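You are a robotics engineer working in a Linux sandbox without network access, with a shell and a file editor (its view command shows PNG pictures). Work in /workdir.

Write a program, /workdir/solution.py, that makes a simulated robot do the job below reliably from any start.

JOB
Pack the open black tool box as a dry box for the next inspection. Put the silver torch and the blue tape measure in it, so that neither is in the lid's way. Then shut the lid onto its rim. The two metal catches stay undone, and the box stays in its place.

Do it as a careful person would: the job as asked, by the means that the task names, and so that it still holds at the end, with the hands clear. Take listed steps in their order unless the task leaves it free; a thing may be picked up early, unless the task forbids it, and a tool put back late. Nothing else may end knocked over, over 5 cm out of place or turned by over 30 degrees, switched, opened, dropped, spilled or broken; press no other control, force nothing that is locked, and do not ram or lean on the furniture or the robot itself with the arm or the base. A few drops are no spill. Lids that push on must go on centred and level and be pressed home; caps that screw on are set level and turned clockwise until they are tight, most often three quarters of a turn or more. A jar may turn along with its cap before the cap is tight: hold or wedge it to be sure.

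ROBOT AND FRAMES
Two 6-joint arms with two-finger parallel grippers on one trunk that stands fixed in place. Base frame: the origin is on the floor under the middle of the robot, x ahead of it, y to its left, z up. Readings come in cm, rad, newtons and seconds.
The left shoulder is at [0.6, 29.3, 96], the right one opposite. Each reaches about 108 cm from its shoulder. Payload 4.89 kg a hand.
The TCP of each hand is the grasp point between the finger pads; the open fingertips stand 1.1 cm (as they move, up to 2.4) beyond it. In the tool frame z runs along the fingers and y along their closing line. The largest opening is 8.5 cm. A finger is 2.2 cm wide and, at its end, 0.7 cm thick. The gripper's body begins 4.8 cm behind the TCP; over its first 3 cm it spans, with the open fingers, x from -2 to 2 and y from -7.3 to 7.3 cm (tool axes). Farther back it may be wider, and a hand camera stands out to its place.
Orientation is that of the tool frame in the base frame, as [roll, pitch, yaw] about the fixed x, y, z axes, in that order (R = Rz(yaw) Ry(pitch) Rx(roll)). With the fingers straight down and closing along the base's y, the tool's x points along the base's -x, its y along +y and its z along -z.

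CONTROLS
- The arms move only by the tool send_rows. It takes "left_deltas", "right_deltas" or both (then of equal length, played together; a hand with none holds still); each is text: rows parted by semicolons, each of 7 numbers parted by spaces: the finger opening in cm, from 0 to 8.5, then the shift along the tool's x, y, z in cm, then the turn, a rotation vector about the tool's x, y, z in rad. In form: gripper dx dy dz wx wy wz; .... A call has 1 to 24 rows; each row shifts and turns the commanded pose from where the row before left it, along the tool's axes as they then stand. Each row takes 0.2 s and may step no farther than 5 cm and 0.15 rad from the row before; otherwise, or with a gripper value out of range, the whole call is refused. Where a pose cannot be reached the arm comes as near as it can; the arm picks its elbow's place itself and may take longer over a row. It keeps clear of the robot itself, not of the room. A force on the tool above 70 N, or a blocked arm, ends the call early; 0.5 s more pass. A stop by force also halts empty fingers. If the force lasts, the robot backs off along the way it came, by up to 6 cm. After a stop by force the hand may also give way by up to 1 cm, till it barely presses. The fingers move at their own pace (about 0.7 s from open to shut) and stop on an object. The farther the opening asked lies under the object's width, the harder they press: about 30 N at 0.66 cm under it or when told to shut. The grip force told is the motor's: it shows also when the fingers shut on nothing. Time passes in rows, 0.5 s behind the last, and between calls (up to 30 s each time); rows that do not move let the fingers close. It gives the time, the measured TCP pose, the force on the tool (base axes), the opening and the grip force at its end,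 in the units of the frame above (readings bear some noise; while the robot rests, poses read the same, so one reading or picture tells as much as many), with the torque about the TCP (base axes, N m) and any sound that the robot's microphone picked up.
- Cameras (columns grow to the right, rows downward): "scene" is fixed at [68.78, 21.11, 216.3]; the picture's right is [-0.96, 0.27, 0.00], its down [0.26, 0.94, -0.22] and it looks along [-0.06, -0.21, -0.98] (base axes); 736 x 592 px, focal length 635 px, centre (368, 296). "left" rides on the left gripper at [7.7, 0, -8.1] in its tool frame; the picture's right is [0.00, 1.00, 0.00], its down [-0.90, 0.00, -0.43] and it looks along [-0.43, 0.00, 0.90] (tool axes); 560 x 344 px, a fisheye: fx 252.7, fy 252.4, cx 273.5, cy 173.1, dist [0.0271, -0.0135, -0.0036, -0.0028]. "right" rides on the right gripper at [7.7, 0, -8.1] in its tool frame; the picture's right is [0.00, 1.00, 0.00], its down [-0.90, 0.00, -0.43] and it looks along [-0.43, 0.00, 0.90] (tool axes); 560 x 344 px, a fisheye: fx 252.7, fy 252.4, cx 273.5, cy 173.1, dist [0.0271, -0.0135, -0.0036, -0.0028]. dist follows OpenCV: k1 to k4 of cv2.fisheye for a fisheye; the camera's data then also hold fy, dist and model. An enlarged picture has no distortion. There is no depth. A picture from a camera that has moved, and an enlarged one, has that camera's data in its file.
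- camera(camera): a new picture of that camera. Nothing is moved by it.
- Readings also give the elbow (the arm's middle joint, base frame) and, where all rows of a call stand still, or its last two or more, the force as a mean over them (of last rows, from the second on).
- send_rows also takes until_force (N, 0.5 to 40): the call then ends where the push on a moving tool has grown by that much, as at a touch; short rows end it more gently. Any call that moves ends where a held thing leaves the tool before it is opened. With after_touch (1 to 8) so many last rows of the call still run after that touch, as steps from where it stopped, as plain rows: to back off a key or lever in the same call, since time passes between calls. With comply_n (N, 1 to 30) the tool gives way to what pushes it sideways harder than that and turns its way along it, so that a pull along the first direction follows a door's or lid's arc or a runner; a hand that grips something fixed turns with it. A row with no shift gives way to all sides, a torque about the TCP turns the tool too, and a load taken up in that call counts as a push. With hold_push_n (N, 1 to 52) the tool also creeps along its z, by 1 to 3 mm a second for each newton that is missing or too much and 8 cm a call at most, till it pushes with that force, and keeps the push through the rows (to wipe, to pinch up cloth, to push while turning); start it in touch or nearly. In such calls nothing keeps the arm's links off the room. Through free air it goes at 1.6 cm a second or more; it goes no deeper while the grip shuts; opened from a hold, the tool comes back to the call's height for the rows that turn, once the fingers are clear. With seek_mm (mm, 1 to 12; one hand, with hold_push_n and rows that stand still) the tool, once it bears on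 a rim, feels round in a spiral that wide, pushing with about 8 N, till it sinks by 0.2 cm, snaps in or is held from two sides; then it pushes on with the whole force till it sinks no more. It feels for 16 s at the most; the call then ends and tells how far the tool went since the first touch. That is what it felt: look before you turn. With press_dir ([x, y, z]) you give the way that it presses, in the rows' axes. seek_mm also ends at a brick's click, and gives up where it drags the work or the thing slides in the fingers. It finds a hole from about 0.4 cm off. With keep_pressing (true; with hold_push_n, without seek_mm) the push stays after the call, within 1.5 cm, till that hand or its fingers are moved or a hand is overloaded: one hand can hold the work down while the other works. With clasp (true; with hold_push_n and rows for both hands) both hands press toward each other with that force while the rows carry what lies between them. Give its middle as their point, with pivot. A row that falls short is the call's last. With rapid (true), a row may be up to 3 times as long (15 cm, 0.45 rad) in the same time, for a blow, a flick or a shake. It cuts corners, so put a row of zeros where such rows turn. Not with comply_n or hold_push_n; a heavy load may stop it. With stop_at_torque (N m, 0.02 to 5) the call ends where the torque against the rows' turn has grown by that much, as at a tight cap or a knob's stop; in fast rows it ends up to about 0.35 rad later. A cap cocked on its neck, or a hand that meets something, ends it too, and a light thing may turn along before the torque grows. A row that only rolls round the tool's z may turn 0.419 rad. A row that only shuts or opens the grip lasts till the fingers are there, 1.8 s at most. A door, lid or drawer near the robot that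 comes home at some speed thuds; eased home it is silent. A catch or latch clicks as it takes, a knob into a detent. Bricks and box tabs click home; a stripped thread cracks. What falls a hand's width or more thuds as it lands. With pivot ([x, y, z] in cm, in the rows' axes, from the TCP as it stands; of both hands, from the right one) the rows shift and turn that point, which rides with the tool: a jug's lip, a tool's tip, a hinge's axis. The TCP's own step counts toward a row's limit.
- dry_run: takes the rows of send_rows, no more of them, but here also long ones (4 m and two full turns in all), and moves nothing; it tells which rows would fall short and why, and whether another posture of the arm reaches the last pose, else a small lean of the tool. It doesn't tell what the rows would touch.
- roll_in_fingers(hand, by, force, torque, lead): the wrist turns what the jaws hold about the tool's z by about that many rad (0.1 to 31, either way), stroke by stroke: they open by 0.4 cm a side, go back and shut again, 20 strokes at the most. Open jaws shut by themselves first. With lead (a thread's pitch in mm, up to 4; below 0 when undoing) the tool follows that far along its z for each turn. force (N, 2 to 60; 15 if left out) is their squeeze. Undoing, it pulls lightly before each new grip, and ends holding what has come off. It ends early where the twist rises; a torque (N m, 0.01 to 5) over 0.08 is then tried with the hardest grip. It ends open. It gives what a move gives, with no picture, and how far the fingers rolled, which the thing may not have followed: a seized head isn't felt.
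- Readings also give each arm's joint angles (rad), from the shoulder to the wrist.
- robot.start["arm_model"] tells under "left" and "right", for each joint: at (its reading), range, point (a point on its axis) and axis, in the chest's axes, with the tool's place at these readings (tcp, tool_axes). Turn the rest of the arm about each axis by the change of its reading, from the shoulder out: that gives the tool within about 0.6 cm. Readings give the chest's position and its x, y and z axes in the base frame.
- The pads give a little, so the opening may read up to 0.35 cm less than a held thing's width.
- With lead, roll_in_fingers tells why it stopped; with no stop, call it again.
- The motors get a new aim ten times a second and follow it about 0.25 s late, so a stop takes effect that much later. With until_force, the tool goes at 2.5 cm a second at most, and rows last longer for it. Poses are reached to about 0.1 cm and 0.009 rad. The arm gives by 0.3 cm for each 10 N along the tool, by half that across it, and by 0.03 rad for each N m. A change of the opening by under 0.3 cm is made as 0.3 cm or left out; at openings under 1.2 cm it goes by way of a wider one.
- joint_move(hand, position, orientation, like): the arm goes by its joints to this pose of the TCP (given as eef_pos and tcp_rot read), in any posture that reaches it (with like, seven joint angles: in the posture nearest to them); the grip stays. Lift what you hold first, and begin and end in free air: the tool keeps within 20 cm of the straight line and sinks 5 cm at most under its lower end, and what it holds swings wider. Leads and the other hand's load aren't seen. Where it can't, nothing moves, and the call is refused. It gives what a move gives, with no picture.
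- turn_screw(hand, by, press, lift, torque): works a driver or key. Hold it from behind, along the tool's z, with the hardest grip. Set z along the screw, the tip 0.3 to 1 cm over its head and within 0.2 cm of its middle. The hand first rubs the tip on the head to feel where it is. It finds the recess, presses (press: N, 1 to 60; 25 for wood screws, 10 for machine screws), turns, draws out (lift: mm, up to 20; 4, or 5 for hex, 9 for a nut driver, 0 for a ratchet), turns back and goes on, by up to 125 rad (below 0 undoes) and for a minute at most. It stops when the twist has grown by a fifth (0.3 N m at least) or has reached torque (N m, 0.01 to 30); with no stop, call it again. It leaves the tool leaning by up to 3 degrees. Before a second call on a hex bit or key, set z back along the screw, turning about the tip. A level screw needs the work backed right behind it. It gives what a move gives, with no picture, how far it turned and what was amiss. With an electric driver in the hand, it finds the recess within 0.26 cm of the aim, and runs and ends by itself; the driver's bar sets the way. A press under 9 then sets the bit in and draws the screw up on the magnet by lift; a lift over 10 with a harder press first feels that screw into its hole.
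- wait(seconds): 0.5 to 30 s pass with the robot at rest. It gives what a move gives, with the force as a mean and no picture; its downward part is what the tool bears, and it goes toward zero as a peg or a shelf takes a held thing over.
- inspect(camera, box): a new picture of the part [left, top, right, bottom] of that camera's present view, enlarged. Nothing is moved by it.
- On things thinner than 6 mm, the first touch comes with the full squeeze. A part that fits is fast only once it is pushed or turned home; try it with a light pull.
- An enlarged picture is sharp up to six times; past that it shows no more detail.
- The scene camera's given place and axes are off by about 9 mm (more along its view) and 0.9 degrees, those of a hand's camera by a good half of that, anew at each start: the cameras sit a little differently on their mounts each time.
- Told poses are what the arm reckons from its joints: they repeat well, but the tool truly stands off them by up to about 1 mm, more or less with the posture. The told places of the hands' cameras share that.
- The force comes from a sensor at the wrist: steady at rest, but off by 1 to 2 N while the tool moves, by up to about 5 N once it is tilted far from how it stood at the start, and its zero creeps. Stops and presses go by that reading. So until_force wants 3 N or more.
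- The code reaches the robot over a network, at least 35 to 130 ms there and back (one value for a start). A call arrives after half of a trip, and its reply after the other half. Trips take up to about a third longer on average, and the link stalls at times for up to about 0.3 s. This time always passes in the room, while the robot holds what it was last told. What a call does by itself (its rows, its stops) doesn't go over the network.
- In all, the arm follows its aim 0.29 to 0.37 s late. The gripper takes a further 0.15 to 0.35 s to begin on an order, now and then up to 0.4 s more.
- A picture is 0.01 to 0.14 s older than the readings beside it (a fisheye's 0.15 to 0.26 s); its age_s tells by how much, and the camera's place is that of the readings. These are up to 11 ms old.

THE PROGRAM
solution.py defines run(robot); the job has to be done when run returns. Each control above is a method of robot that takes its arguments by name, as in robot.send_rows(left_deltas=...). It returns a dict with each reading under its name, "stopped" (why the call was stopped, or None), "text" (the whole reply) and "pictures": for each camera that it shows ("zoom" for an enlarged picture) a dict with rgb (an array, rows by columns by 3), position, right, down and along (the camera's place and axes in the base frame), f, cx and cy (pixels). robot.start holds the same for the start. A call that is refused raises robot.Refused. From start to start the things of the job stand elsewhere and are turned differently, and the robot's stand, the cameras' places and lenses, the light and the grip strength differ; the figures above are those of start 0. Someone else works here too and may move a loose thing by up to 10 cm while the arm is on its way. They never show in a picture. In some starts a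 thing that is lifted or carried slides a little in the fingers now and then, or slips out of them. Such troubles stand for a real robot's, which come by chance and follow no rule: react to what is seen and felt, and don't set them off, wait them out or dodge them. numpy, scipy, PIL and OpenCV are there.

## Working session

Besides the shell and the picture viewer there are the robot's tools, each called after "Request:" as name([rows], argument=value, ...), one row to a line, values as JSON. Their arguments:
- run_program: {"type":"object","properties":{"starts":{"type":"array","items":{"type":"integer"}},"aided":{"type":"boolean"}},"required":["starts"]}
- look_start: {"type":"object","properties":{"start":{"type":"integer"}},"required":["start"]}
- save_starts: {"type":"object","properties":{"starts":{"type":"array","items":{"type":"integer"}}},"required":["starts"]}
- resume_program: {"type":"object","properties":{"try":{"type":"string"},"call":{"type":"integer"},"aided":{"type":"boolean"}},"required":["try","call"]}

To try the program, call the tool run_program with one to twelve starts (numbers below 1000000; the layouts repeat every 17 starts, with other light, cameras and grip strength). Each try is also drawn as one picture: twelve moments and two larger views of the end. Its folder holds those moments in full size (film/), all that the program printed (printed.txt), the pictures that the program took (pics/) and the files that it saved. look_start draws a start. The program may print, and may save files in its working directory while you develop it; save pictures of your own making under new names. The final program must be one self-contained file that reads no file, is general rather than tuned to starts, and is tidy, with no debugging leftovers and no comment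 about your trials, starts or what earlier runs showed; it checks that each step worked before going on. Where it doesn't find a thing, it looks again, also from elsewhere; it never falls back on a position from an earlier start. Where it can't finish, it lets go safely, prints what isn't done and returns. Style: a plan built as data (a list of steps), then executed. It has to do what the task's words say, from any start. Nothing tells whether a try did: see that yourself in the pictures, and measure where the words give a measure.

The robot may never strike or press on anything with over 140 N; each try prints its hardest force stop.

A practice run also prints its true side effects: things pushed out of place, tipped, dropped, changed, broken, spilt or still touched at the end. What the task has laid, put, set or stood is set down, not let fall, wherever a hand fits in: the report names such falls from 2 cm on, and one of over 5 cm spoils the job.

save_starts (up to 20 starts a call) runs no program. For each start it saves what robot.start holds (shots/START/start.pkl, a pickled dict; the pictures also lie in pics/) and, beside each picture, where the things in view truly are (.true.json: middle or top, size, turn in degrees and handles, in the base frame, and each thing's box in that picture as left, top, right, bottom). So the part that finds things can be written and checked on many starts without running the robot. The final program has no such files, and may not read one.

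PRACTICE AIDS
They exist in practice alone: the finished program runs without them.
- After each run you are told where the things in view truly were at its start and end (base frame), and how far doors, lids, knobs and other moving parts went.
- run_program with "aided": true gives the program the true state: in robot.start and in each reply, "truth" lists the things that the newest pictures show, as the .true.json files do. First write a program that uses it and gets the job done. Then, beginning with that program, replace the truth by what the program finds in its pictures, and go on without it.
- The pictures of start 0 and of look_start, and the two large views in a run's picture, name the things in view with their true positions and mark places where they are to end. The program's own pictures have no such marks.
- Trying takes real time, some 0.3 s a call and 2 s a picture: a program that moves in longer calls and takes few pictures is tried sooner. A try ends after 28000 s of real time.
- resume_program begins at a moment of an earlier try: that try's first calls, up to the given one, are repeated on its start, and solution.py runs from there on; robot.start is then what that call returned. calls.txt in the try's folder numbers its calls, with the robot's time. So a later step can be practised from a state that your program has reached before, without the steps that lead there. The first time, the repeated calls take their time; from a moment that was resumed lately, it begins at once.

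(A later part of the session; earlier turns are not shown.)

```bash
cd /workdir; ls; ls dev src runs | head -150; md5sum solution.py; wc -l solution.py src/*
```

```text
dev
pics
runs
shots
solution.py
src
start0
view
dev:
P.npy
build.sh
cal.py
cases.pkl
common.py
contents.py
fault_box.py
fault_cheek.py
fault_drop.py
final_v1.py
final_v2.py
final_v3.py
final_v4.py
fits.pkl
force_head.py
force_roll.py
force_tail.py
hard.pkl
hook.py
hull.py
hull2.py
kin0.py
lib.py
mini.py
mkcases.py
mock.py
no_lid.py
on_level.txt
only_torch.py
peek.py
pre.py
res0.pkl
res0_v2.pkl
res1.pkl
res1_v2.pkl
room0.pkl
room1.pkl
room10.pkl
room11.pkl
room12.pkl
room13.pkl
room14.pkl
room15.pkl
room16.pkl
room2.pkl
room3.pkl
room4.pkl
room5.pkl
room6.pkl
room7.pkl
room8.pkl
room9.pkl
sheet.py
slides.py
slips.py
src_before_tidy
src_v2
src_v3
states.pkl
t1.py
t10.py
t11.py
t12.py
t13.py
t14.py
t15.py
t16.py
t17.py
t18.py
t19.py
t2.py
t20.py
t21.py
t22.py
t23.py
t24.py
t3.py
t30.py
t31.py
t32.py
t33.py
t34.py
t35.py
t36.py
t37.py
t38.py
t39.py
t4.py
t5.py
t6.py
t7.py
t8.py
t9.py
viz.py
x1.py
x2.py
x3.py

runs:
002_start9
003_start9
004_start3
005_start3
006_start10
008_start10
009_start0
009_start9
010_start17
010_start18
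010_start19
010_start20
010_start21
010_start22
010_start23
010_start24
010_start25
011_start26
011_start27
011_start28
011_start29
011_start30
011_start31
011_start32
011_start33
012_start34
013_start35
013_start38
013_start41
013_start44
014_start34
015_start34
016_start41
016_start43
016_start44
016_start50
017_start36
017_start37
017_start39
017_start40
017_start42
017_start45
017_start46
017_start47
017_start48
017_start49
017_start52
017_start58
018_start0
018_start10
d140697db18058a41f783809a480279e  solution.py
  1710 solution.py
    25 src/00_head.py
    91 src/10_geometry.py
   161 src/20_shapes.py
   110 src/30_arm.py
   156 src/40_room.py
   171 src/50_grasp.py
   116 src/55_lid.py
   109 src/60_view.py
   114 src/65_findbox.py
    93 src/67_findthings.py
    65 src/68_clutter.py
   112 src/70_body.py
    53 src/75_eyes.py
   334 src/80_job.py
  3420 total
```

```bash
cd /workdir; cat src/60_view.py; cat src/65_findbox.py
```

```text
# ---------------------------------------------------------------- pictures


class View:
    """A picture, its camera's geometry, and maps of what its pixels look like."""

    def __init__(self, picture, mount, robot_balls):
        self.told = frame(picture["position"], axes_from(picture["along"], np.array(picture["right"])))
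        self.mount = mount
        self.focal = np.array([picture["f"], picture.get("fy", picture["f"])])
        self.centre = np.array([picture["cx"], picture["cy"]]) - 0.5
        self.dist = picture["dist"] if picture.get("model") == "fisheye" else None
        self.rgb = np.asarray(picture["rgb"])
        self.clear = self.unhidden(robot_balls)
        self.maps = self.classify()

    @property
    def pose(self):
        return self.told @ self.mount.pose

    def pixels(self, points, pose=None):
        seen = local(self.pose if pose is None else pose, points)
        if self.dist is None:
            return self.centre + self.focal * seen[..., :2] / np.maximum(seen[..., 2:], 1e-3)
        angle = np.minimum(np.arctan2(np.hypot(seen[..., 0], seen[..., 1]), seen[..., 2]), 1.4)
        radius = angle * np.polyval([*self.dist[::-1], 1], angle ** 2)
        return self.centre + self.focal * unit(seen[..., :2]) * radius[..., None]

    def sample(self, image, pixels):
        """Values of a map at fractional pixels; zero outside the picture."""
        return ndimage.map_coordinates(image, [pixels[..., 1], pixels[..., 0]], order=1)

    def unhidden(self, balls):
        """1 where neither the robot nor the lens's rim hides the scene."""
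        clear = np.ones(self.rgb.shape[:2], np.float32)
        if self.dist is not None:
            rows, columns = np.indices(clear.shape)
            clear[np.hypot(columns - self.centre[0], rows - self.centre[1]) > 1.05 * self.focal[0]] = 0
        seen = local(self.pose, balls[:, :3])
        far = np.linalg.norm(seen, axis=1)
        for (u, v), radius, distance, depth in zip(self.pixels(balls[:, :3]), balls[:, 3], far, seen[:, 2]):
            if depth > radius + 1:
                size = self.focal[0] * ((radius + 0.7) / distance + 0.012)
                cv2.circle(clear, (int(u), int(v)), int(size), 0, -1)
        return clear

    def classify(self):
        """Maps from 0 to 1, scaled by the bench's own colour so that the light drops out."""
        smooth = cv2.GaussianBlur(self.rgb.astype(np.float32), (0, 0), 0.7)
        red, green, blue = np.moveaxis(np.log(smooth + 12), -1, 0)
        warmth, tint, light = red - blue, green - (red + blue) / 2, np.exp((red + green + blue) / 3) - 12
        wood = (self.clear > 0) & (warmth > 0.24) & (light > 70)
        wood_warmth, wood_light = 0.38, 150.0
        if wood.sum() > 2000:
            wood &= light >= np.percentile(light[wood], 60)
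            wood_warmth, wood_light = np.median(warmth[wood]), np.median(light[wood])
        warmth, light = warmth / wood_warmth, light / wood_light
        grey = ramp(warmth, 0.8, 0.45)
        neutral = grey * ramp(warmth, -0.7, -0.35) * ramp(tint, 0.12, 0.07)
        return {"grey": grey, "red": smooth[..., 0], "light": light,
                "wood": (1 - grey) * ramp(light, 0.5, 0.75),
                "black": neutral * ramp(light, 0.8, 0.55),
                "silver": neutral * ramp(light, 0.35, 0.65),
                "blue": ramp(warmth, -0.55, -1.0) * ramp(tint, 0.02, -0.02)}

    def cover(self, parts):
        """1 on the pixels that these convex parts cover."""
        cover = np.zeros_like(self.clear)
        for part in parts:
            pixels = self.pixels(np.vstack([part, outline(part, self.pose[:3, 3])]))
            cv2.fillConvexPoly(cover, cv2.convexHull(np.round(pixels).astype(np.int32)), 1)
        return cover

    def beside_box(self, room):
        """1 on the pixels that show neither the robot nor the box."""
        return self.clear * (1 - self.cover(box_parts(room.box, room.lid, 0.3) + box_fittings(room.box, room.lid)))

    def into_box(self, room):
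        """1 on the pixels that show the box's inside."""
        mouth = placed(room.box, rounded_slab(BOX_X - WALL, BOX_Y - WALL, 1, BOX_Z))
        return self.clear * self.cover([mouth]) * (1 - self.cover(box_parts(room.box, room.lid)[1:]))


def across_sight(points, eye, towards):
    """Points projected from the eye onto a plane that faces it."""
    seen = (points - eye) @ axes_from(towards - eye, np.array([0.8, 0.6, 0.01]))
    return (seen[:, :2] / np.maximum(seen[:, 2:], 1e-3)).astype(np.float32)


def outline(part, eye, step=1.0):
    """Points all round the outline of a convex part, as the eye sees it."""
    corners = part[cv2.convexHull(across_sight(part, eye, part.mean(0)), returnPoints=False)[:, 0]]
    corners = np.vstack([corners, corners[:1]])
    along = np.concatenate([[0], np.cumsum(np.linalg.norm(np.diff(corners, axis=0), axis=1))])
    return np.column_stack([np.interp(np.arange(0, along[-1], step), along, column) for column in corners.T])


class Mount:
    """How far a camera truly sits off its told place: a shift and a turn in its own axes."""

    def __init__(self, shift_spread, turn_spread):
        self.spread = np.array([*shift_spread, *[np.radians(turn_spread)] * 3])
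        self.error = np.zeros(6)

    @property
    def pose(self):
        return frame(self.error[:3], Rotation.from_rotvec(self.error[3:]).as_matrix())


# ---------------------------------------------------------------- finding the box

BENCH_GUESS = 93.0     # a bench of working height; the outline fit measures it


def box_guesses(views, count=6):
    """Rough poses at which black fills the open box's shape, with silver where its catches would be."""
    shell = np.vstack([grid([-18.5, -6, 6, 18.5], [-9.3, 0, 8], [1.5, 11.5]),
                       placed(lid_pose(np.eye(4), LID_OPEN), grid([-18.5, -6, 6, 18.5], [-20.5, -11, -3], [0.5, 4.2]))])
    catches = grid([-CATCH_X, CATCH_X], [-13.5], [9])
    spots = grid(np.arange(45, 96, 2.0), np.arange(-40, 41, 2.0), np.radians(np.arange(0, 360, 8)))
    poses = standing(spots[:, 0], spots[:, 1], BENCH_GUESS, spots[:, 2])
    score = np.zeros(len(poses))
    for view in views:
        blur = 0.9 * view.focal[0] / np.linalg.norm(view.pose[:3, 3] - [70, 0, 105])
        for colour, points, weight in (("black", shell, 1.0), ("silver", catches, 0.25)):
            evidence = cv2.GaussianBlur((view.maps[colour] - 0.6) * view.clear, (0, 0), blur)
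            alive = score >= np.percentile(score, 80)
            score[alive] += weight * (view.sample(evidence, view.pixels(placed(poses[alive], points))).mean(-1) + 1)
    guesses = []
    for _ in range(count):
        best = np.argmax(score)
        guesses.append(poses[best])
        apart = spots - spots[best]
        score[(np.hypot(apart[:, 0], apart[:, 1]) < 7) & (np.cos(apart[:, 2]) > 0.93)] = -9
    return guesses


def match_outline(view, box, angle, reach):
    """Edges of the picture within `reach` cm of the box's outline.

    Gives outline points in the box's frame, the edge pixel and the outward normal for each,
    and the number of outline points that were in view.
    """
    eye, parts, found, in_view = view.pose[:3, 3], box_parts(box, angle), [], 0
    fittings = box_fittings(box, angle)
    for part, other in zip(parts, parts[::-1]):
        points = outline(part, eye)
        pixels = view.pixels(points)
        normal = unit(np.roll(pixels, -1, 0) - np.roll(pixels, 1, 0)) @ [[0, -1], [1, 0]]
        normal *= np.sign(dot(normal, pixels - view.pixels(part.mean(0))).sum())
        span = np.maximum(reach * view.focal[0] / np.linalg.norm(points - eye, axis=1), 2.5)
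        free = cv2.erode(view.clear * (1 - view.cover([other] + fittings)), np.ones((5, 5)), borderValue=0)
        keep = view.sample(free, pixels) > 0.99
        in_view += keep.sum()
        points, pixels, normal, span = points[keep], pixels[keep], normal[keep], span[keep]
        steps = np.arange(-np.ceil(span.max(initial=3)) - 1, np.ceil(span.max(initial=3)) + 1.1, 0.5)
        line = pixels[:, None] + steps[:, None] * normal[:, None]
        inner, outer = (view.sample(view.maps["red"], line + side * normal[:, None]) for side in (-0.8, 0.8))
        believable = (view.sample(view.maps["black"], line - 2.5 * normal[:, None]) * view.sample(view.clear, line)
                      * (1 - 0.8 * view.sample(view.maps["black"], line + 2.5 * normal[:, None])))
        rise = np.maximum(outer - inner, 0)
        merit = rise * believable * np.exp(-0.5 * (steps / span[:, None]) ** 2) * (np.abs(steps) <= span[:, None])
        peak = merit.argmax(1)
        steepest = rise[np.arange(len(peak)), peak][:, None]
        weight = np.maximum(rise - 0.5 * steepest, 0) * (np.abs(steps - steps[peak, None]) < 1.6)
        offset = (weight * steps).sum(1) / (weight.sum(1) + 1e-9)
        found.append(np.hstack([local(box, points), pixels + offset[:, None] * normal, normal])[merit.max(1) > 7])
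    found = np.vstack(found)
    return found[:, :3], found[:, 3:5], found[:, 5:], in_view


def fit_box(views, box, angle, reaches, mounts=()):
    """Fit the box's pose, and with it the given camera mounts, to its outline; also gives the share of it that fits."""
    state = np.concatenate([box[:3, 3], [yaw_of(box)]] + [mount.error for mount in mounts])
    prior = np.concatenate([state[:2], [BENCH_GUESS if mounts else state[2]], state[3:4], np.zeros(6 * len(mounts))])
    spread = np.concatenate([[20, 20, 1.5 if mounts else 0.01, 1]] + [mount.spread for mount in mounts])

    def misses(values):
        for number, mount in enumerate(mounts):
            mount.error = values[4 + 6 * number:10 + 6 * number]
        return np.concatenate([dot(view.pixels(placed(standing(*values[:4]), points)) - pixels, normals)
                               for view, (points, pixels, normals, _) in zip(views, matches)])

    for reach in reaches:
        matches = [match_outline(view, standing(*state[:4]), angle, reach) for view in views]
        for _ in range(3):
            miss = misses(state)
            slopes = np.column_stack([(misses(state + 1e-4 * step) - miss) / 1e-4 for step in np.eye(len(state))])
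            weight = 0.15 / (1 + (miss / (0.4 + 1.5 * reach)) ** 2) ** 2
            normal = slopes.T @ (weight[:, None] * slopes) + np.diag(spread ** -2.0)
            state = state - np.linalg.solve(normal, slopes.T @ (weight * miss) + (state - prior) / spread ** 2)
    misses(state)
    return standing(*state[:4]), outline_support(views, standing(*state[:4]), angle)


def outline_support(views, box, angle):
    """The share of the box's outline that the views show where it should be."""
    matches = [match_outline(view, box, angle, 0.3) for view in views]
    fitting = sum(np.sum(np.abs(dot(view.pixels(placed(box, points)) - pixels, normals)) < 1.5)
                  for view, (points, pixels, normals, _) in zip(views, matches))
    return fitting / max(sum(match[3] for match in matches), 40)


def find_box(views, mounts):
    """The open box's pose from scratch, and the share of its outline that fits."""
    results = []
    for guess in box_guesses(views):
        for mount in mounts:
            mount.error = np.zeros(6)
        box, support = fit_box(views, guess, LID_OPEN, (4, 3, 2, 1, 0.5), mounts)
        results.append((support, box, [mount.error for mount in mounts]))
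    support, box, errors = max(results, key=lambda result: result[0])
    for mount, error in zip(mounts, errors):
        mount.error = error
    return box, support


def measure_lid(views, box):
    """The lid's angle, the box's pose and the share of the outline that fits, for the angle that fits best."""
    fits = [(angle, *fit_box(views, box, angle, (2, 1, 0.5, 0.3))) for angle in (*np.radians([0, 5, 10, 18]), LID_OPEN)]
    return max(fits, key=lambda fit: fit[2])
```

```bash
cd /workdir; cat src/67_findthings.py src/68_clutter.py src/75_eyes.py
```

```text
# ---------------------------------------------------------------- finding the torch and the tape measure

COLOUR_GAIN = {"silver": 1.0, "blue": 1.6}
IN_BOX_GAIN = 1.5     # nothing else in the box could be taken for one of the things


def stencils(form, pose, eye, level, cell):
    """What the thing covers on a level plane as seen from the eye: all of it, and its coloured parts."""
    middle = int(11 / cell)
    whole, coloured = np.zeros((2, 2 * middle + 1, 2 * middle + 1), np.uint8)
    parts = [(placed(pose, corners), paint) for corners, paint in form.parts]
    for corners, paint in sorted(parts, key=lambda part: -np.linalg.norm(part[0].mean(0) - eye)):
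        flat = eye[:2] + (corners[:, :2] - eye[:2]) * (level - eye[2]) / (corners[:, 2:] - eye[2])
        hull = cv2.convexHull(np.round(16 * ((flat - pose[:2, 3]) / cell + middle)).astype(np.int32))
        cv2.fillConvexPoly(whole, hull, 255, cv2.LINE_AA, 4)
        cv2.fillConvexPoly(coloured, hull, 255 * paint, cv2.LINE_AA, 4)
    return whole / np.float32(255), coloured / np.float32(255)


def contrast_kernel(inside, whole, cell):
    """Weights that reward a colour on `inside` and punish it in a band round the whole thing."""
    away = cell * cv2.distanceTransform((whole < 0.5).astype(np.uint8), cv2.DIST_L2, 3)
    band = (1 - whole) * ramp(away, 2.2, 1.0)
    return inside / max(inside.sum(), 5 / cell ** 2) - 1.3 * band / band.sum()


def match_form(views, form, centre, radius, yaws, cell, on_bench):
    """The best fit of a form that rests near a point; each view comes with its maps of usable and coloured pixels."""
    level = centre[2] + form.holds[0].frame[2, 3]
    steps = cell * np.arange(-int(radius / cell) - int(11 / cell), int(radius / cell) + int(11 / cell) + 1)
    plane = np.dstack([*np.meshgrid(centre[0] + steps, centre[1] + steps), np.full((len(steps),) * 2, level)])
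    flats = []
    for view, usable, colour in views:
        eye, pixels = view.pose[:3, 3], view.pixels(plane)
        known, steep = view.sample(usable, pixels), unit(eye - centre)[2]
        if steep > 0.4 and known.mean() > 0.02:
            flats.append((eye, steep ** 2 * view.focal[0] / np.linalg.norm(eye - centre), known,
                          *(known * view.sample(image, pixels) for image in (colour, view.maps["grey"]))))
    if all(colour.sum() * cell ** 2 < 0.4 for *_, colour, _ in flats):
        return Sighting(form, standing(*centre, 0))
    total, seen = 0.0, 0.0
    for eye, weight, known, colour, grey in flats:
        scores, shares = [], []
        for yaw in yaws:
            whole, coloured = stencils(form, standing(*centre, yaw), eye, level, cell)
            score = cv2.matchTemplate(colour, contrast_kernel(coloured, whole, cell), cv2.TM_CCORR)
            if on_bench:
                shape = cv2.matchTemplate(grey, contrast_kernel(whole, whole, cell), cv2.TM_CCORR)
                score = np.minimum(COLOUR_GAIN[form.colour] * score + shape, 6 * score) / 2
            else:
                score *= IN_BOX_GAIN * COLOUR_GAIN[form.colour]
            scores.append(score)
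            shares.append(cv2.matchTemplate(known, whole / whole.sum(), cv2.TM_CCORR))
        total, seen = total + weight * np.array(scores), seen + weight * np.array(shares)
    score = total / np.maximum(seen, 0.7 * max(flat[1] for flat in flats))
    which, row, column = np.unravel_index(np.argmax(score), score.shape)
    offset = cell * (np.array([column, row, 0]) - np.array([1, 1, 0]) * int(radius / cell))
    return Sighting(form, standing(*(centre + offset), yaws[which]), float(score.max()))


def search_maps(room, view, colour, in_box):
    """A view with its maps of usable and of coloured pixels; in the glossy box, silver has to outshine the floor."""
    usable, coloured = view.into_box(room) if in_box else view.beside_box(room), view.maps[colour]
    if in_box and colour == "silver" and usable.any():
        light = view.maps["light"]
        coloured = coloured * ramp(light / max(np.percentile(light[usable > 0], 80), 0.1), 1.1, 1.5)
    return view, usable, coloured


def find_thing(room, views, name, centres, radius, in_box=False):
    """Sightings of a thing on the bench, or in the box, within a radius of any of these points; the best first."""
    views = [search_maps(room, view, FORMS[name][0].colour, in_box) for view in views]
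    ground, yaws = room.bench + WALL * in_box, np.radians(np.arange(0, 360, 15))
    rough = [match_form(views, form, np.array([*centre[:2], ground]), radius, yaws, 0.5, not in_box)
             for centre in centres for form in FORMS[name]]
    all_round, nearby = np.radians(np.arange(0, 360, 12)), np.radians(grid([0, 180], np.arange(-8, 9, 2)).sum(1))
    found = []
    for seen in sorted(rough, key=lambda seen: -seen.score)[:4]:
        for reach, turns, cell in ((3, all_round, 0.35), (1.2, nearby, 0.2)):
            seen = match_form(views, seen.form, seen.place, reach, yaw_of(seen.pose) + turns, cell, not in_box)
        found.append(seen)
    return sorted(found, key=lambda seen: -seen.score)


def find_again(room, view, name, expected):
    """The best sighting round about an expected one; a match that agrees with it is favoured."""
    in_box, form = room.in_box(expected.place), expected.form
    same = match_form([search_maps(room, view, form.colour, in_box)], form, expected.place, 1.8,
                      yaw_of(expected.pose) + either_way(2, 4, 6, 9, 12), 0.2, not in_box)
    other = find_thing(room, [view], name, [expected.place], 13, in_box)[0]
    return same if same.score > 0.85 * other.score else other


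class Clutter:
    """The bench's near edge, its bare parts, and the space over it that no view could see past."""

    CELL = 1.5

    def __init__(self, room, views):
        self.corner = np.array([36, -84, room.bench + 1.2])
        self.points = self.corner + self.CELL * np.moveaxis(np.indices((52, 113, 9)), 0, -1)
        self.passed, self.blocked = np.zeros((2,) + self.points.shape[:-1])
        self.edge = self.near_edge(room, views)
        self.add(room, views)

    @staticmethod
    def near_edge(room, views):
        """The line x = a + b y across which the dull floor gives way to the bright bench."""
        lines, y = grid(np.arange(36, 70, 0.5), np.linspace(-0.2, 0.2, 21)), np.arange(-60, 61, 3.0)
        step = np.zeros(len(lines))
        for view in views:
            usable = view.beside_box(room)
            near, far = (view.pixels(np.dstack(np.broadcast_arrays(lines[:, :1] + lines[:, 1:] * y + x, y, room.bench)))
                         for x in (-1, 1))
            rise = view.sample(view.maps["wood"], far) - view.sample(view.maps["wood"], near)
            step += (rise * view.sample(usable, near) * view.sample(usable, far)).sum(1)
        return lines[np.argmax(step)]

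    def inland(self, points):
        """How far points lie beyond the bench's near edge."""
        return points[..., 0] - self.edge[0] - self.edge[1] * points[..., 1]

    def add(self, room, views):
        """Count for each cell the views that see wood behind it and those that do not."""
        spikes = 1.7 * np.vstack([np.eye(3), -np.eye(3)])
        things = [np.vstack([ball[:3] + ball[3] * spikes for ball in seen.balls()]) for seen in room.things.values()]
        for seen in room.things.values():
            self.passed += cdist(self.points.reshape(-1, 3), seen.balls()[:, :3]).min(1).reshape(self.passed.shape) < 4
        for view in views:
            pixels = view.pixels(self.points)
            known = view.sample(view.beside_box(room) * (1 - view.cover(things)), pixels)
            grey = view.sample(view.maps["grey"], pixels)
            self.passed += known * (grey < 0.2)
            self.blocked += known * grey * (unit(view.pose[:3, 3] - self.points)[..., 2] > 0.45)
        filled = (self.passed < 0.2 * self.blocked) & (self.blocked > 2.3) & (self.inland(self.points) > 2)
        heaps = ndimage.label(filled)[0]
        empty = ~np.isin(heaps, heaps[..., :4][heaps[..., :4] > 0])
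        empty[-1] = False
        bare = (self.passed > 0.9 + 0.7 * self.blocked) & (self.inland(self.points) > 1.5)
        self.to_heap = self.CELL * (ndimage.distance_transform_edt(empty) - 0.5)
        self.to_cover = self.CELL * (ndimage.distance_transform_edt(bare[..., :1]) - 0.5)

    def read(self, field, points):
        """A field's values at the cells nearest to these points, and how far the points lie outside the cells."""
        cells = (points - self.corner) / self.CELL
        nearest = np.clip(cells, 0, np.subtract(field.shape, 1))
        return (ndimage.map_coordinates(field, np.moveaxis(nearest, -1, 0), order=1),
                self.CELL * np.linalg.norm(cells - nearest, axis=-1))

    def distance(self, points):
        within, outside = self.read(self.to_heap, points)
        return np.hypot(np.maximum(within, 0), outside)

    def bare_round(self, points):
        """How far the bench has been seen bare round the places under these points."""
        return self.read(self.to_cover, points)[0]


# ---------------------------------------------------------------- looking

GAZE = unit([-0.2, 0, 1])     # in the tool frame: the middle of what its camera sees beside the fingers


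def viewpoints(room, arm, target, distances, unhidden):
    """Tool poses in free air from which the arm's camera sees a point, and the cost of each."""
    far, tilt, bearing, spin = grid(distances, np.radians([8, 22, 35, 48]), np.radians(np.arange(0, 360, 30)),
                                    np.radians(np.arange(0, 360, 30))).T
    sight = np.column_stack([np.sin(tilt) * np.cos(bearing), np.sin(tilt) * np.sin(bearing), -np.cos(tilt)])
    axes = axes_from(sight, np.column_stack([np.cos(spin), np.sin(spin), 0 * spin])) @ axes_from(GAZE, np.eye(3)[0]).T
    poses = frame(target - far[:, None] * sight - axes @ CAMERA_IN_TOOL[:3, 3], axes)
    hands = carried(poses, hand_balls(FULL_OPENING))
    roomy = (hands[..., 2] - hands[..., 3]).min(-1) > room.bench + CRUISE
    roomy &= (room.gap(hands, arm.side).min(-1) > 5) & (np.abs(poses[:, 1, 3]) < 62) & (poses[:, 0, 3] > 25)
    if unhidden:
        rays = target - np.linspace(0.1, 1, 40)[:, None, None] * far[:, None] * sight
        roomy &= room.box_distance(rays).min(0) > 1.5
    cost = room.strain(arm, poses[roomy, None], FULL_OPENING)
    return poses[roomy][cost < 0.5], (cost + 1.2 * tilt[roomy] ** 2)[cost < 0.5]


class Eyes:
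    """The cameras, with what has been learnt about their mounts."""

    def __init__(self, body):
        self.body = body
        self.mounts = {"scene": Mount([0.9, 0.9, 1.3], 0.9), **{side: Mount([0.5, 0.5, 0.5], 0.5) for side in SIDES}}

    def first_views(self):
        return [View(self.body.robot.start["pictures"][camera], mount, self.body.balls())
                for camera, mount in self.mounts.items()]

    def look(self, camera):
        self.body.settle()
        return View(self.body.robot.camera(camera=camera)["pictures"][camera], self.mounts[camera], self.body.balls())

    def look_round(self, side, target, distances, count, unhidden=False):
        """Views of a point by one hand's camera, from places and with turns as unlike as the arm allows."""
        arm, views, taken = self.body.arms[side], [], []
        poses, cost = viewpoints(self.body.room, arm, target, distances, unhidden)
        for _ in range(min(count, len(poses))):
            worth = -cost - 0.05 * np.abs(arm.inverse(poses) - self.body.joints(side)).sum(-1)
            if taken:
                worth += np.min([np.linalg.norm(poses[:, :3, 3] - pose[:3, 3], axis=1).clip(0, 30) / 30
                                 + np.linalg.norm(poses[:, :3, 0] - pose[:3, 0], axis=1).clip(0, 1.5)
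                                 for pose in taken], 0)
            taken.append(poses[np.argmax(worth)])
            if not self.body.travel(side, taken[-1]):
                views.append(self.look(side))
        return views
```

```bash
cd /workdir; cat src/80_job.py
```

```text
# ---------------------------------------------------------------- the job

BENCH_TILES = grid([56, 82], [-52, -26, 0, 26, 52])
SEARCH_ROUNDS = ([], [(62, -35), (62, 35)], [(70, -55), (70, -15), (70, 15), (70, 55)])     # where the hands go to look
BOX_FITS = 0.5     # share of the box's outline that has to be found in the pictures
TOUCH = 8          # newtons at which a hand has met something
BEARING = 11       # newtons at which a held thing bears on the ground
LID_PACES = {"reach": dict(step=1.0, until_force=TOUCH), "hook": dict(step=0.4, until_force=25),
             "swing": dict(step=0.8, angle=0.05, until_force=25), "land": dict(step=0.15, until_force=TOUCH),
             "leave": dict(step=1.0)}


def nearer_side(point):
    return SIDES[int(point[1] < 0)]


class Job:
    """The steps of the job, with all that is known of the scene."""

    def __init__(self, robot):
        self.room = Room()
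        self.body = Body(robot, self.room)
        self.eyes = Eyes(self.body)
        self.survey = []     # the views from which the box was measured
        self.laid = set()    # the things that a hand has set down in the box

    def clear_hands(self):
        for side in SIDES:
            self.body.park(side)

    # ---- the box

    def measure_box(self):
        """Find the box from afar, then fit it and the cameras' mounts to views from several sides."""
        room, eyes = self.room, self.eyes
        views = eyes.first_views()
        room.box, support = find_box(views, eyes.mounts.values())
        self.clear_hands()
        views.append(eyes.look("scene"))
        for distances in ([40, 48], [56, 62]):
            if support < BOX_FITS + 0.1:
                for side in SIDES:
                    views += eyes.look_round(side, np.array([70, 0, room.bench]), [68], 2)
                room.box, support = find_box(views, eyes.mounts.values())
            if support >= BOX_FITS:
                for side in SIDES:
                    views += eyes.look_round(side, placed(room.box, [[0, 3, 10]])[0], distances, 3)
                room.box, support = fit_box(views, room.box, LID_OPEN, (2, 1.2, 0.6, 0.3, 0.3), eyes.mounts.values())
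            if support >= BOX_FITS:
                self.survey = views
                return
        raise Trouble("the open box was not found")

    def box_has_moved(self, *cameras):
        """Whether fresh views show the open box off its known place; if so, the new place is noted."""
        room, views = self.room, [self.eyes.look(camera) for camera in cameras]
        here = outline_support(views, room.box, LID_OPEN)
        box, there = fit_box(views, room.box, LID_OPEN, (2, 1, 0.5, 0.3))
        if max(here, there) < BOX_FITS:
            fits = [fit_box(views, guess, LID_OPEN, (4, 3, 2, 1, 0.5)) for guess in [box] + box_guesses(views)]
            box, there = max(fits, key=lambda fit: fit[1])
        convincing = there > max(here + 0.15, np.clip(4 * here, BOX_FITS / 2, BOX_FITS))
        if not convincing or np.abs(placed(box - room.box, [[BOX_X, 0, 0], [-BOX_X, 0, 0]])).max() < 0.4:
            return False
        room.box = box
        print("The box has been moved.")
        return True

    # ---- finding the things

    def find_things(self):
        close = [view for name in FORMS for view in self.locate(name, self.survey)]
        self.room.clutter = Clutter(self.room, self.survey + close)

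    def locate(self, name, views):
        """Find a thing on the bench or in the box, and make sure of it from near by; gives the near views."""
        room, eyes = self.room, self.eyes
        room.things.pop(name, None)
        for stations in SEARCH_ROUNDS:
            if stations:
                views = [view for x, y in stations
                         for view in eyes.look_round(nearer_side([x, y]), np.array([x, y, room.bench]), [40, 48], 2)]
            candidates = find_thing(room, views, name, BENCH_TILES, 14, False)
            candidates += find_thing(room, views, name, placed(room.box, [[-9, 0, 0], [9, 0, 0]]), 12, True)
            tried = []
            for seen in sorted(candidates, key=lambda seen: -seen.score):
                if seen.score < 0.5 * seen.form.sure or any(np.linalg.norm(seen.place - place) < 8 for place in tried):
                    continue
                tried.append(seen.place)
                close = eyes.look_round(nearer_side(seen.place), seen.place + 2 * UP, [25, 32, 40], 2, True)
                in_box = room.in_box(seen.place)
                for view in reversed(close):
                    if self.note(name, find_thing(room, [view], name, [seen.place], 13, in_box)[0], in_box):
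                        return close
        raise Trouble(f"the {name} was not found")

    def note(self, name, seen, in_box):
        """Take a sighting for the thing's pose if it is sure and lies on the right side of the box's walls."""
        if not seen.sure or self.room.in_box(seen.place) != in_box:
            return False
        self.room.things[name] = seen
        return True

    def confirm(self, name, view, expected):
        return self.note(name, find_again(self.room, view, name, expected), self.room.in_box(expected.place))

    def search_again(self, name):
        self.clear_hands()
        self.box_has_moved("scene")
        self.room.clutter.add(self.room, self.locate(name, [self.eyes.look("scene")]))

    # ---- packing

    def is_packed(self, name):
        return name in self.laid and self.room.in_box(self.room.things[name].place)

    def pack_next(self):
        """Put one more thing into the box; the one on its open side had best go first, which makes room there.

        A thing that slips into the box is taken up and set down again, unless it cannot be gripped there.
        """
        room = self.room
        waiting = sorted((name for name in FORMS if not self.is_packed(name)),
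                         key=lambda name: local(room.box, room.things[name].place)[1])
        for tries_left in range(12, -1, -1):
            move = plan_packing(room, self.body.arms, waiting)
            if move is None:
                for name in waiting:
                    self.search_again(name)
            elif not self.move_thing(move.name, move.pick, move.drop):
                self.search_again(move.name)
            if move is None or tries_left == 0:
                self.laid.update(name for name in waiting if room.in_box(room.things[name].place))
            if not waiting or any(self.is_packed(name) for name in waiting):
                return
        raise Trouble(f"no way was found to bring the {' or the '.join(waiting)} into the box")

    def move_thing(self, name, pick, drop):
        """One go at a planned move; gives whether it is known afterwards where the thing is.

        The hand looks at the thing from a little way off, and again with the fingers round it. If that leaves
        a doubt, it draws back for a better look before it grips.
        """
        body, room, side = self.body, self.room, pick.side
        known = False
        stopped = (body.travel(side, pick.way[-1])
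                   or body.follow(side, pick.way[:WAY_POSES - 1:-1], pick.opening, until_force=TOUCH))
        if not stopped:
            for looked_twice in (False, True):
                planned = room.things[name]
                seen = find_again(room, self.eyes.look(side), name, planned)
                known = self.note(name, seen, room.in_box(planned.place))
                if not seen.bears_out(planned) or not self.adjust(name, pick, planned):
                    break
                known, seen = False, room.things[name]
                if body.follow(side, pick.way[WAY_POSES::-1], until_force=TOUCH):
                    break
                if looked_twice or find_again(room, self.eyes.look(side), name, seen).bears_out(seen):
                    body.grip(side, 0)
                    if body.holds(side, pick.hold.width):
                        return self.deliver(name, pick, drop)
                    break
                body.follow(side, pick.way[1:WAY_POSES + 1], step=1.5)
        if not known:
            room.bumps.append(pick.way[0])
        self.back_out(pick)
        return known

    def adjust(self, name, pick, planned):
        """Shift a pick-up to where the thing was last seen; gives whether its way is still free."""
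        way = self.room.things[name].pose @ np.linalg.inv(planned.pose) @ pick.way
        if self.room.strain(self.body.arms[pick.side], way[None], pick.opening, ignore=name)[0] > pick.cost + 0.7:
            return False
        pick.way = way
        return True

    def back_out(self, reach):
        """If the hand is on this way, open it and take it back along the way to free air."""
        body, side = self.body, reach.side
        distance = np.linalg.norm(reach.way[:, :3, 3] - body.pose(side)[:3, 3], axis=1)
        if distance.min() < 5:
            if body.asked[side] < reach.opening:
                body.grip(side, reach.opening)
            body.follow(side, reach.way[min(distance.argmin() + 1, len(distance) - 1):], step=1.5)

    def deliver(self, name, pick, drop):
        """Carry the gripped thing to its rest and set it down; gives whether it was then seen there."""
        body, room, side = self.body, self.room, pick.side
        form = room.things.pop(name).form
        sagged = np.linalg.inv(pick.way[0]) @ shifted(pick.rest, -0.7 * pick.hold.slide * UP)
        load, for_box = np.vstack(carried(np.stack([pick.held, sagged]), form.balls)), room.in_box(drop.rest[:3, 3])
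        self.laid.discard(name)
        body.follow(side, pick.way[1:], step=1.2)
        for tries_left in range(5, -1, -1):
            if not body.laden(side):
                break
            amiss = body.travel(side, drop.way[-1], load) or self.box_has_moved(side, "scene")
            if not amiss and body.laden(side) and self.set_down(drop):
                if room.in_box(drop.rest[:3, 3]):
                    self.laid.add(name)
                self.back_out(drop)
                return self.confirm(name, self.eyes.look(side), Sighting(form, drop.rest))
            arm = body.arms[side]
            rests = rests_in_box(room, arm, form) if for_box else rests_on_bench(room, body.arms, name, form)
            drop = plan_set_down(room, arm, name, form, pick.hold, pick.held, *rests, body.joints(side))
            if drop is None or tries_left < 3:
                drop = pick     # back to where it was taken
        if body.laden(side):
            raise Trouble(f"the {name} could not be set down")
        print(f"The {name} has slipped out of the fingers.")
        body.grip(side, pick.opening)
        return False

    def set_down(self, drop):
        """Lower the held thing till it bears on the ground; gives whether it does, and else goes up again."""
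        body, side, contact = self.body, drop.side, drop.way[0]
        down = np.concatenate([drop.way[:0:-1], shifted(contact, np.outer([0.9, -1.5], UP))])
        body.follow(side, down, step=0.5, until_force=BEARING)
        height = body.pose(side)[2, 3]
        if body.laden(side):
            if height < contact[2, 3] + drop.hold.slide + 0.5:
                return True
            self.room.bumps.append(contact)
        body.follow(side, drop.way[drop.way[:, 2, 3] >= min(height, drop.way[-1, 2, 3])], step=1.5)
        return False

    def check_contents(self):
        """See from above that both things lie on the box's floor, well under its rim; pack again what does not."""
        for _ in range(3):
            for name in FORMS:
                seen = self.room.things[name]
                views = self.eyes.look_round(nearer_side(seen.place), seen.place + 2 * UP, [32, 40], 1, True)
                if not any(self.confirm(name, view, seen) for view in views):
                    self.search_again(name)
            missed = [name for name in FORMS if not self.is_packed(name)]
            if not missed:
                return
            for _ in missed:
                self.pack_next()
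        raise Trouble(f"the {missed[0]} is not seen on the box's floor")

    # ---- the lid

    def shut_lid(self):
        """Ease the lid down and see that it lies on the rim; if it still stands open, try another way."""
        body, room, eyes = self.body, self.room, self.eyes
        for _ in range(6):
            plan = plan_lid(room, body.arms)
            if plan is None:
                raise Trouble("neither arm has a free way to shut the lid")
            side, way = plan
            if body.travel(side, way[0].poses[0]):
                room.bumps.append(way[0].poses[-1])
                self.clear_hands()
                continue
            if self.box_has_moved(side, "scene"):
                continue
            self.lead_lid(side, way)
            room.lid = measure_lid([eyes.look(side), eyes.look("scene")], room.box)[0]
            views = eyes.look_round(side, placed(room.box, [[0, -4, 12]])[0], [40, 48], 2)
            room.lid, room.box, support = measure_lid(views + [eyes.look("scene")], room.box)
            if room.lid == 0 and support > 0.7 * BOX_FITS:
                return
            if room.lid < LID_OPEN:
                raise Trouble("the lid is not seen to lie on its rim")
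            room.bumps.append(way[0].poses[-1])
        raise Trouble("the lid still stands open")

    def lead_lid(self, side, way):
        """Go along a way that shuts the lid; if something is amiss before the lid is down, take the hand back."""
        body, offset = self.body, np.zeros(3)
        for number, stretch in enumerate(way):
            if stretch.kind in LID_PACES:
                amiss = body.follow(side, shifted(stretch.poses, offset), stretch.openings, **LID_PACES[stretch.kind])
            else:
                amiss = body.grip(side, stretch.openings[-1])
            if stretch.kind == "pinch":
                amiss = not body.holds(side, BAR_WIDTH)
            elif stretch.kind == "reach":
                amiss = self.box_has_moved(side, "scene") or amiss
            elif stretch.kind == "land":
                offset = body.pose(side)[:3, 3] - stretch.poses[-1, :3, 3]
            if amiss and stretch.angles[-1] > 0:
                self.retrace(side, way[:number + 1])
                return

    def retrace(self, side, way):
        """Go back along these stretches, from wherever the hand has got to in the last."""
        body = self.body
        for stretch in reversed(way):
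            reached = np.linalg.norm(stretch.poses[:, :3, 3] - body.pose(side)[:3, 3], axis=1).argmin()
            if stretch.kind in LID_PACES:
                body.follow(side, stretch.poses[reached::-1], stretch.openings[reached::-1], step=0.8, angle=0.05)
            else:
                body.grip(side, stretch.openings[0])

    def let_go(self):
        """Lower whatever a hand still holds till it bears on something, open that hand, and take both clear."""
        body = self.body
        for side in SIDES:
            if body.laden(side):
                above = body.pose(side)
                below = shifted(above, (self.room.bench - above[2, 3]) * UP)
                if not body.follow(side, below, step=0.5, until_force=TOUCH):
                    raise Trouble(f"the {side} hand found nothing to set its load on")
                body.grip(side, min(body.width(side) + 1.8, FULL_OPENING))
                body.follow(side, above, step=1.5)
        self.clear_hands()


PLAN = [
    ("find and measure the open box", Job.measure_box),
    ("find the torch and the tape measure", Job.find_things),
    ("put the first of the two into the box", Job.pack_next),
    ("put the second into the box", Job.pack_next),
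    ("see that both lie inside, under the rim", Job.check_contents),
    ("shut the lid onto its rim", Job.shut_lid),
    ("take the hands clear", Job.clear_hands),
]


def run(robot):
    job = Job(robot)
    for number, (label, step) in enumerate(PLAN):
        try:
            step(job)
        except Exception as trouble:     # whatever the cause, the hands have to end empty and clear
            print(f"Stopped: {trouble}. Not done: " + "; ".join(label for label, _ in PLAN[number:]) + ".")
            try:
                job.let_go()
            except Exception as further:
                print(f"The hands are not clear: {further}.")
            return
        print(f"Done: {label}.")
```

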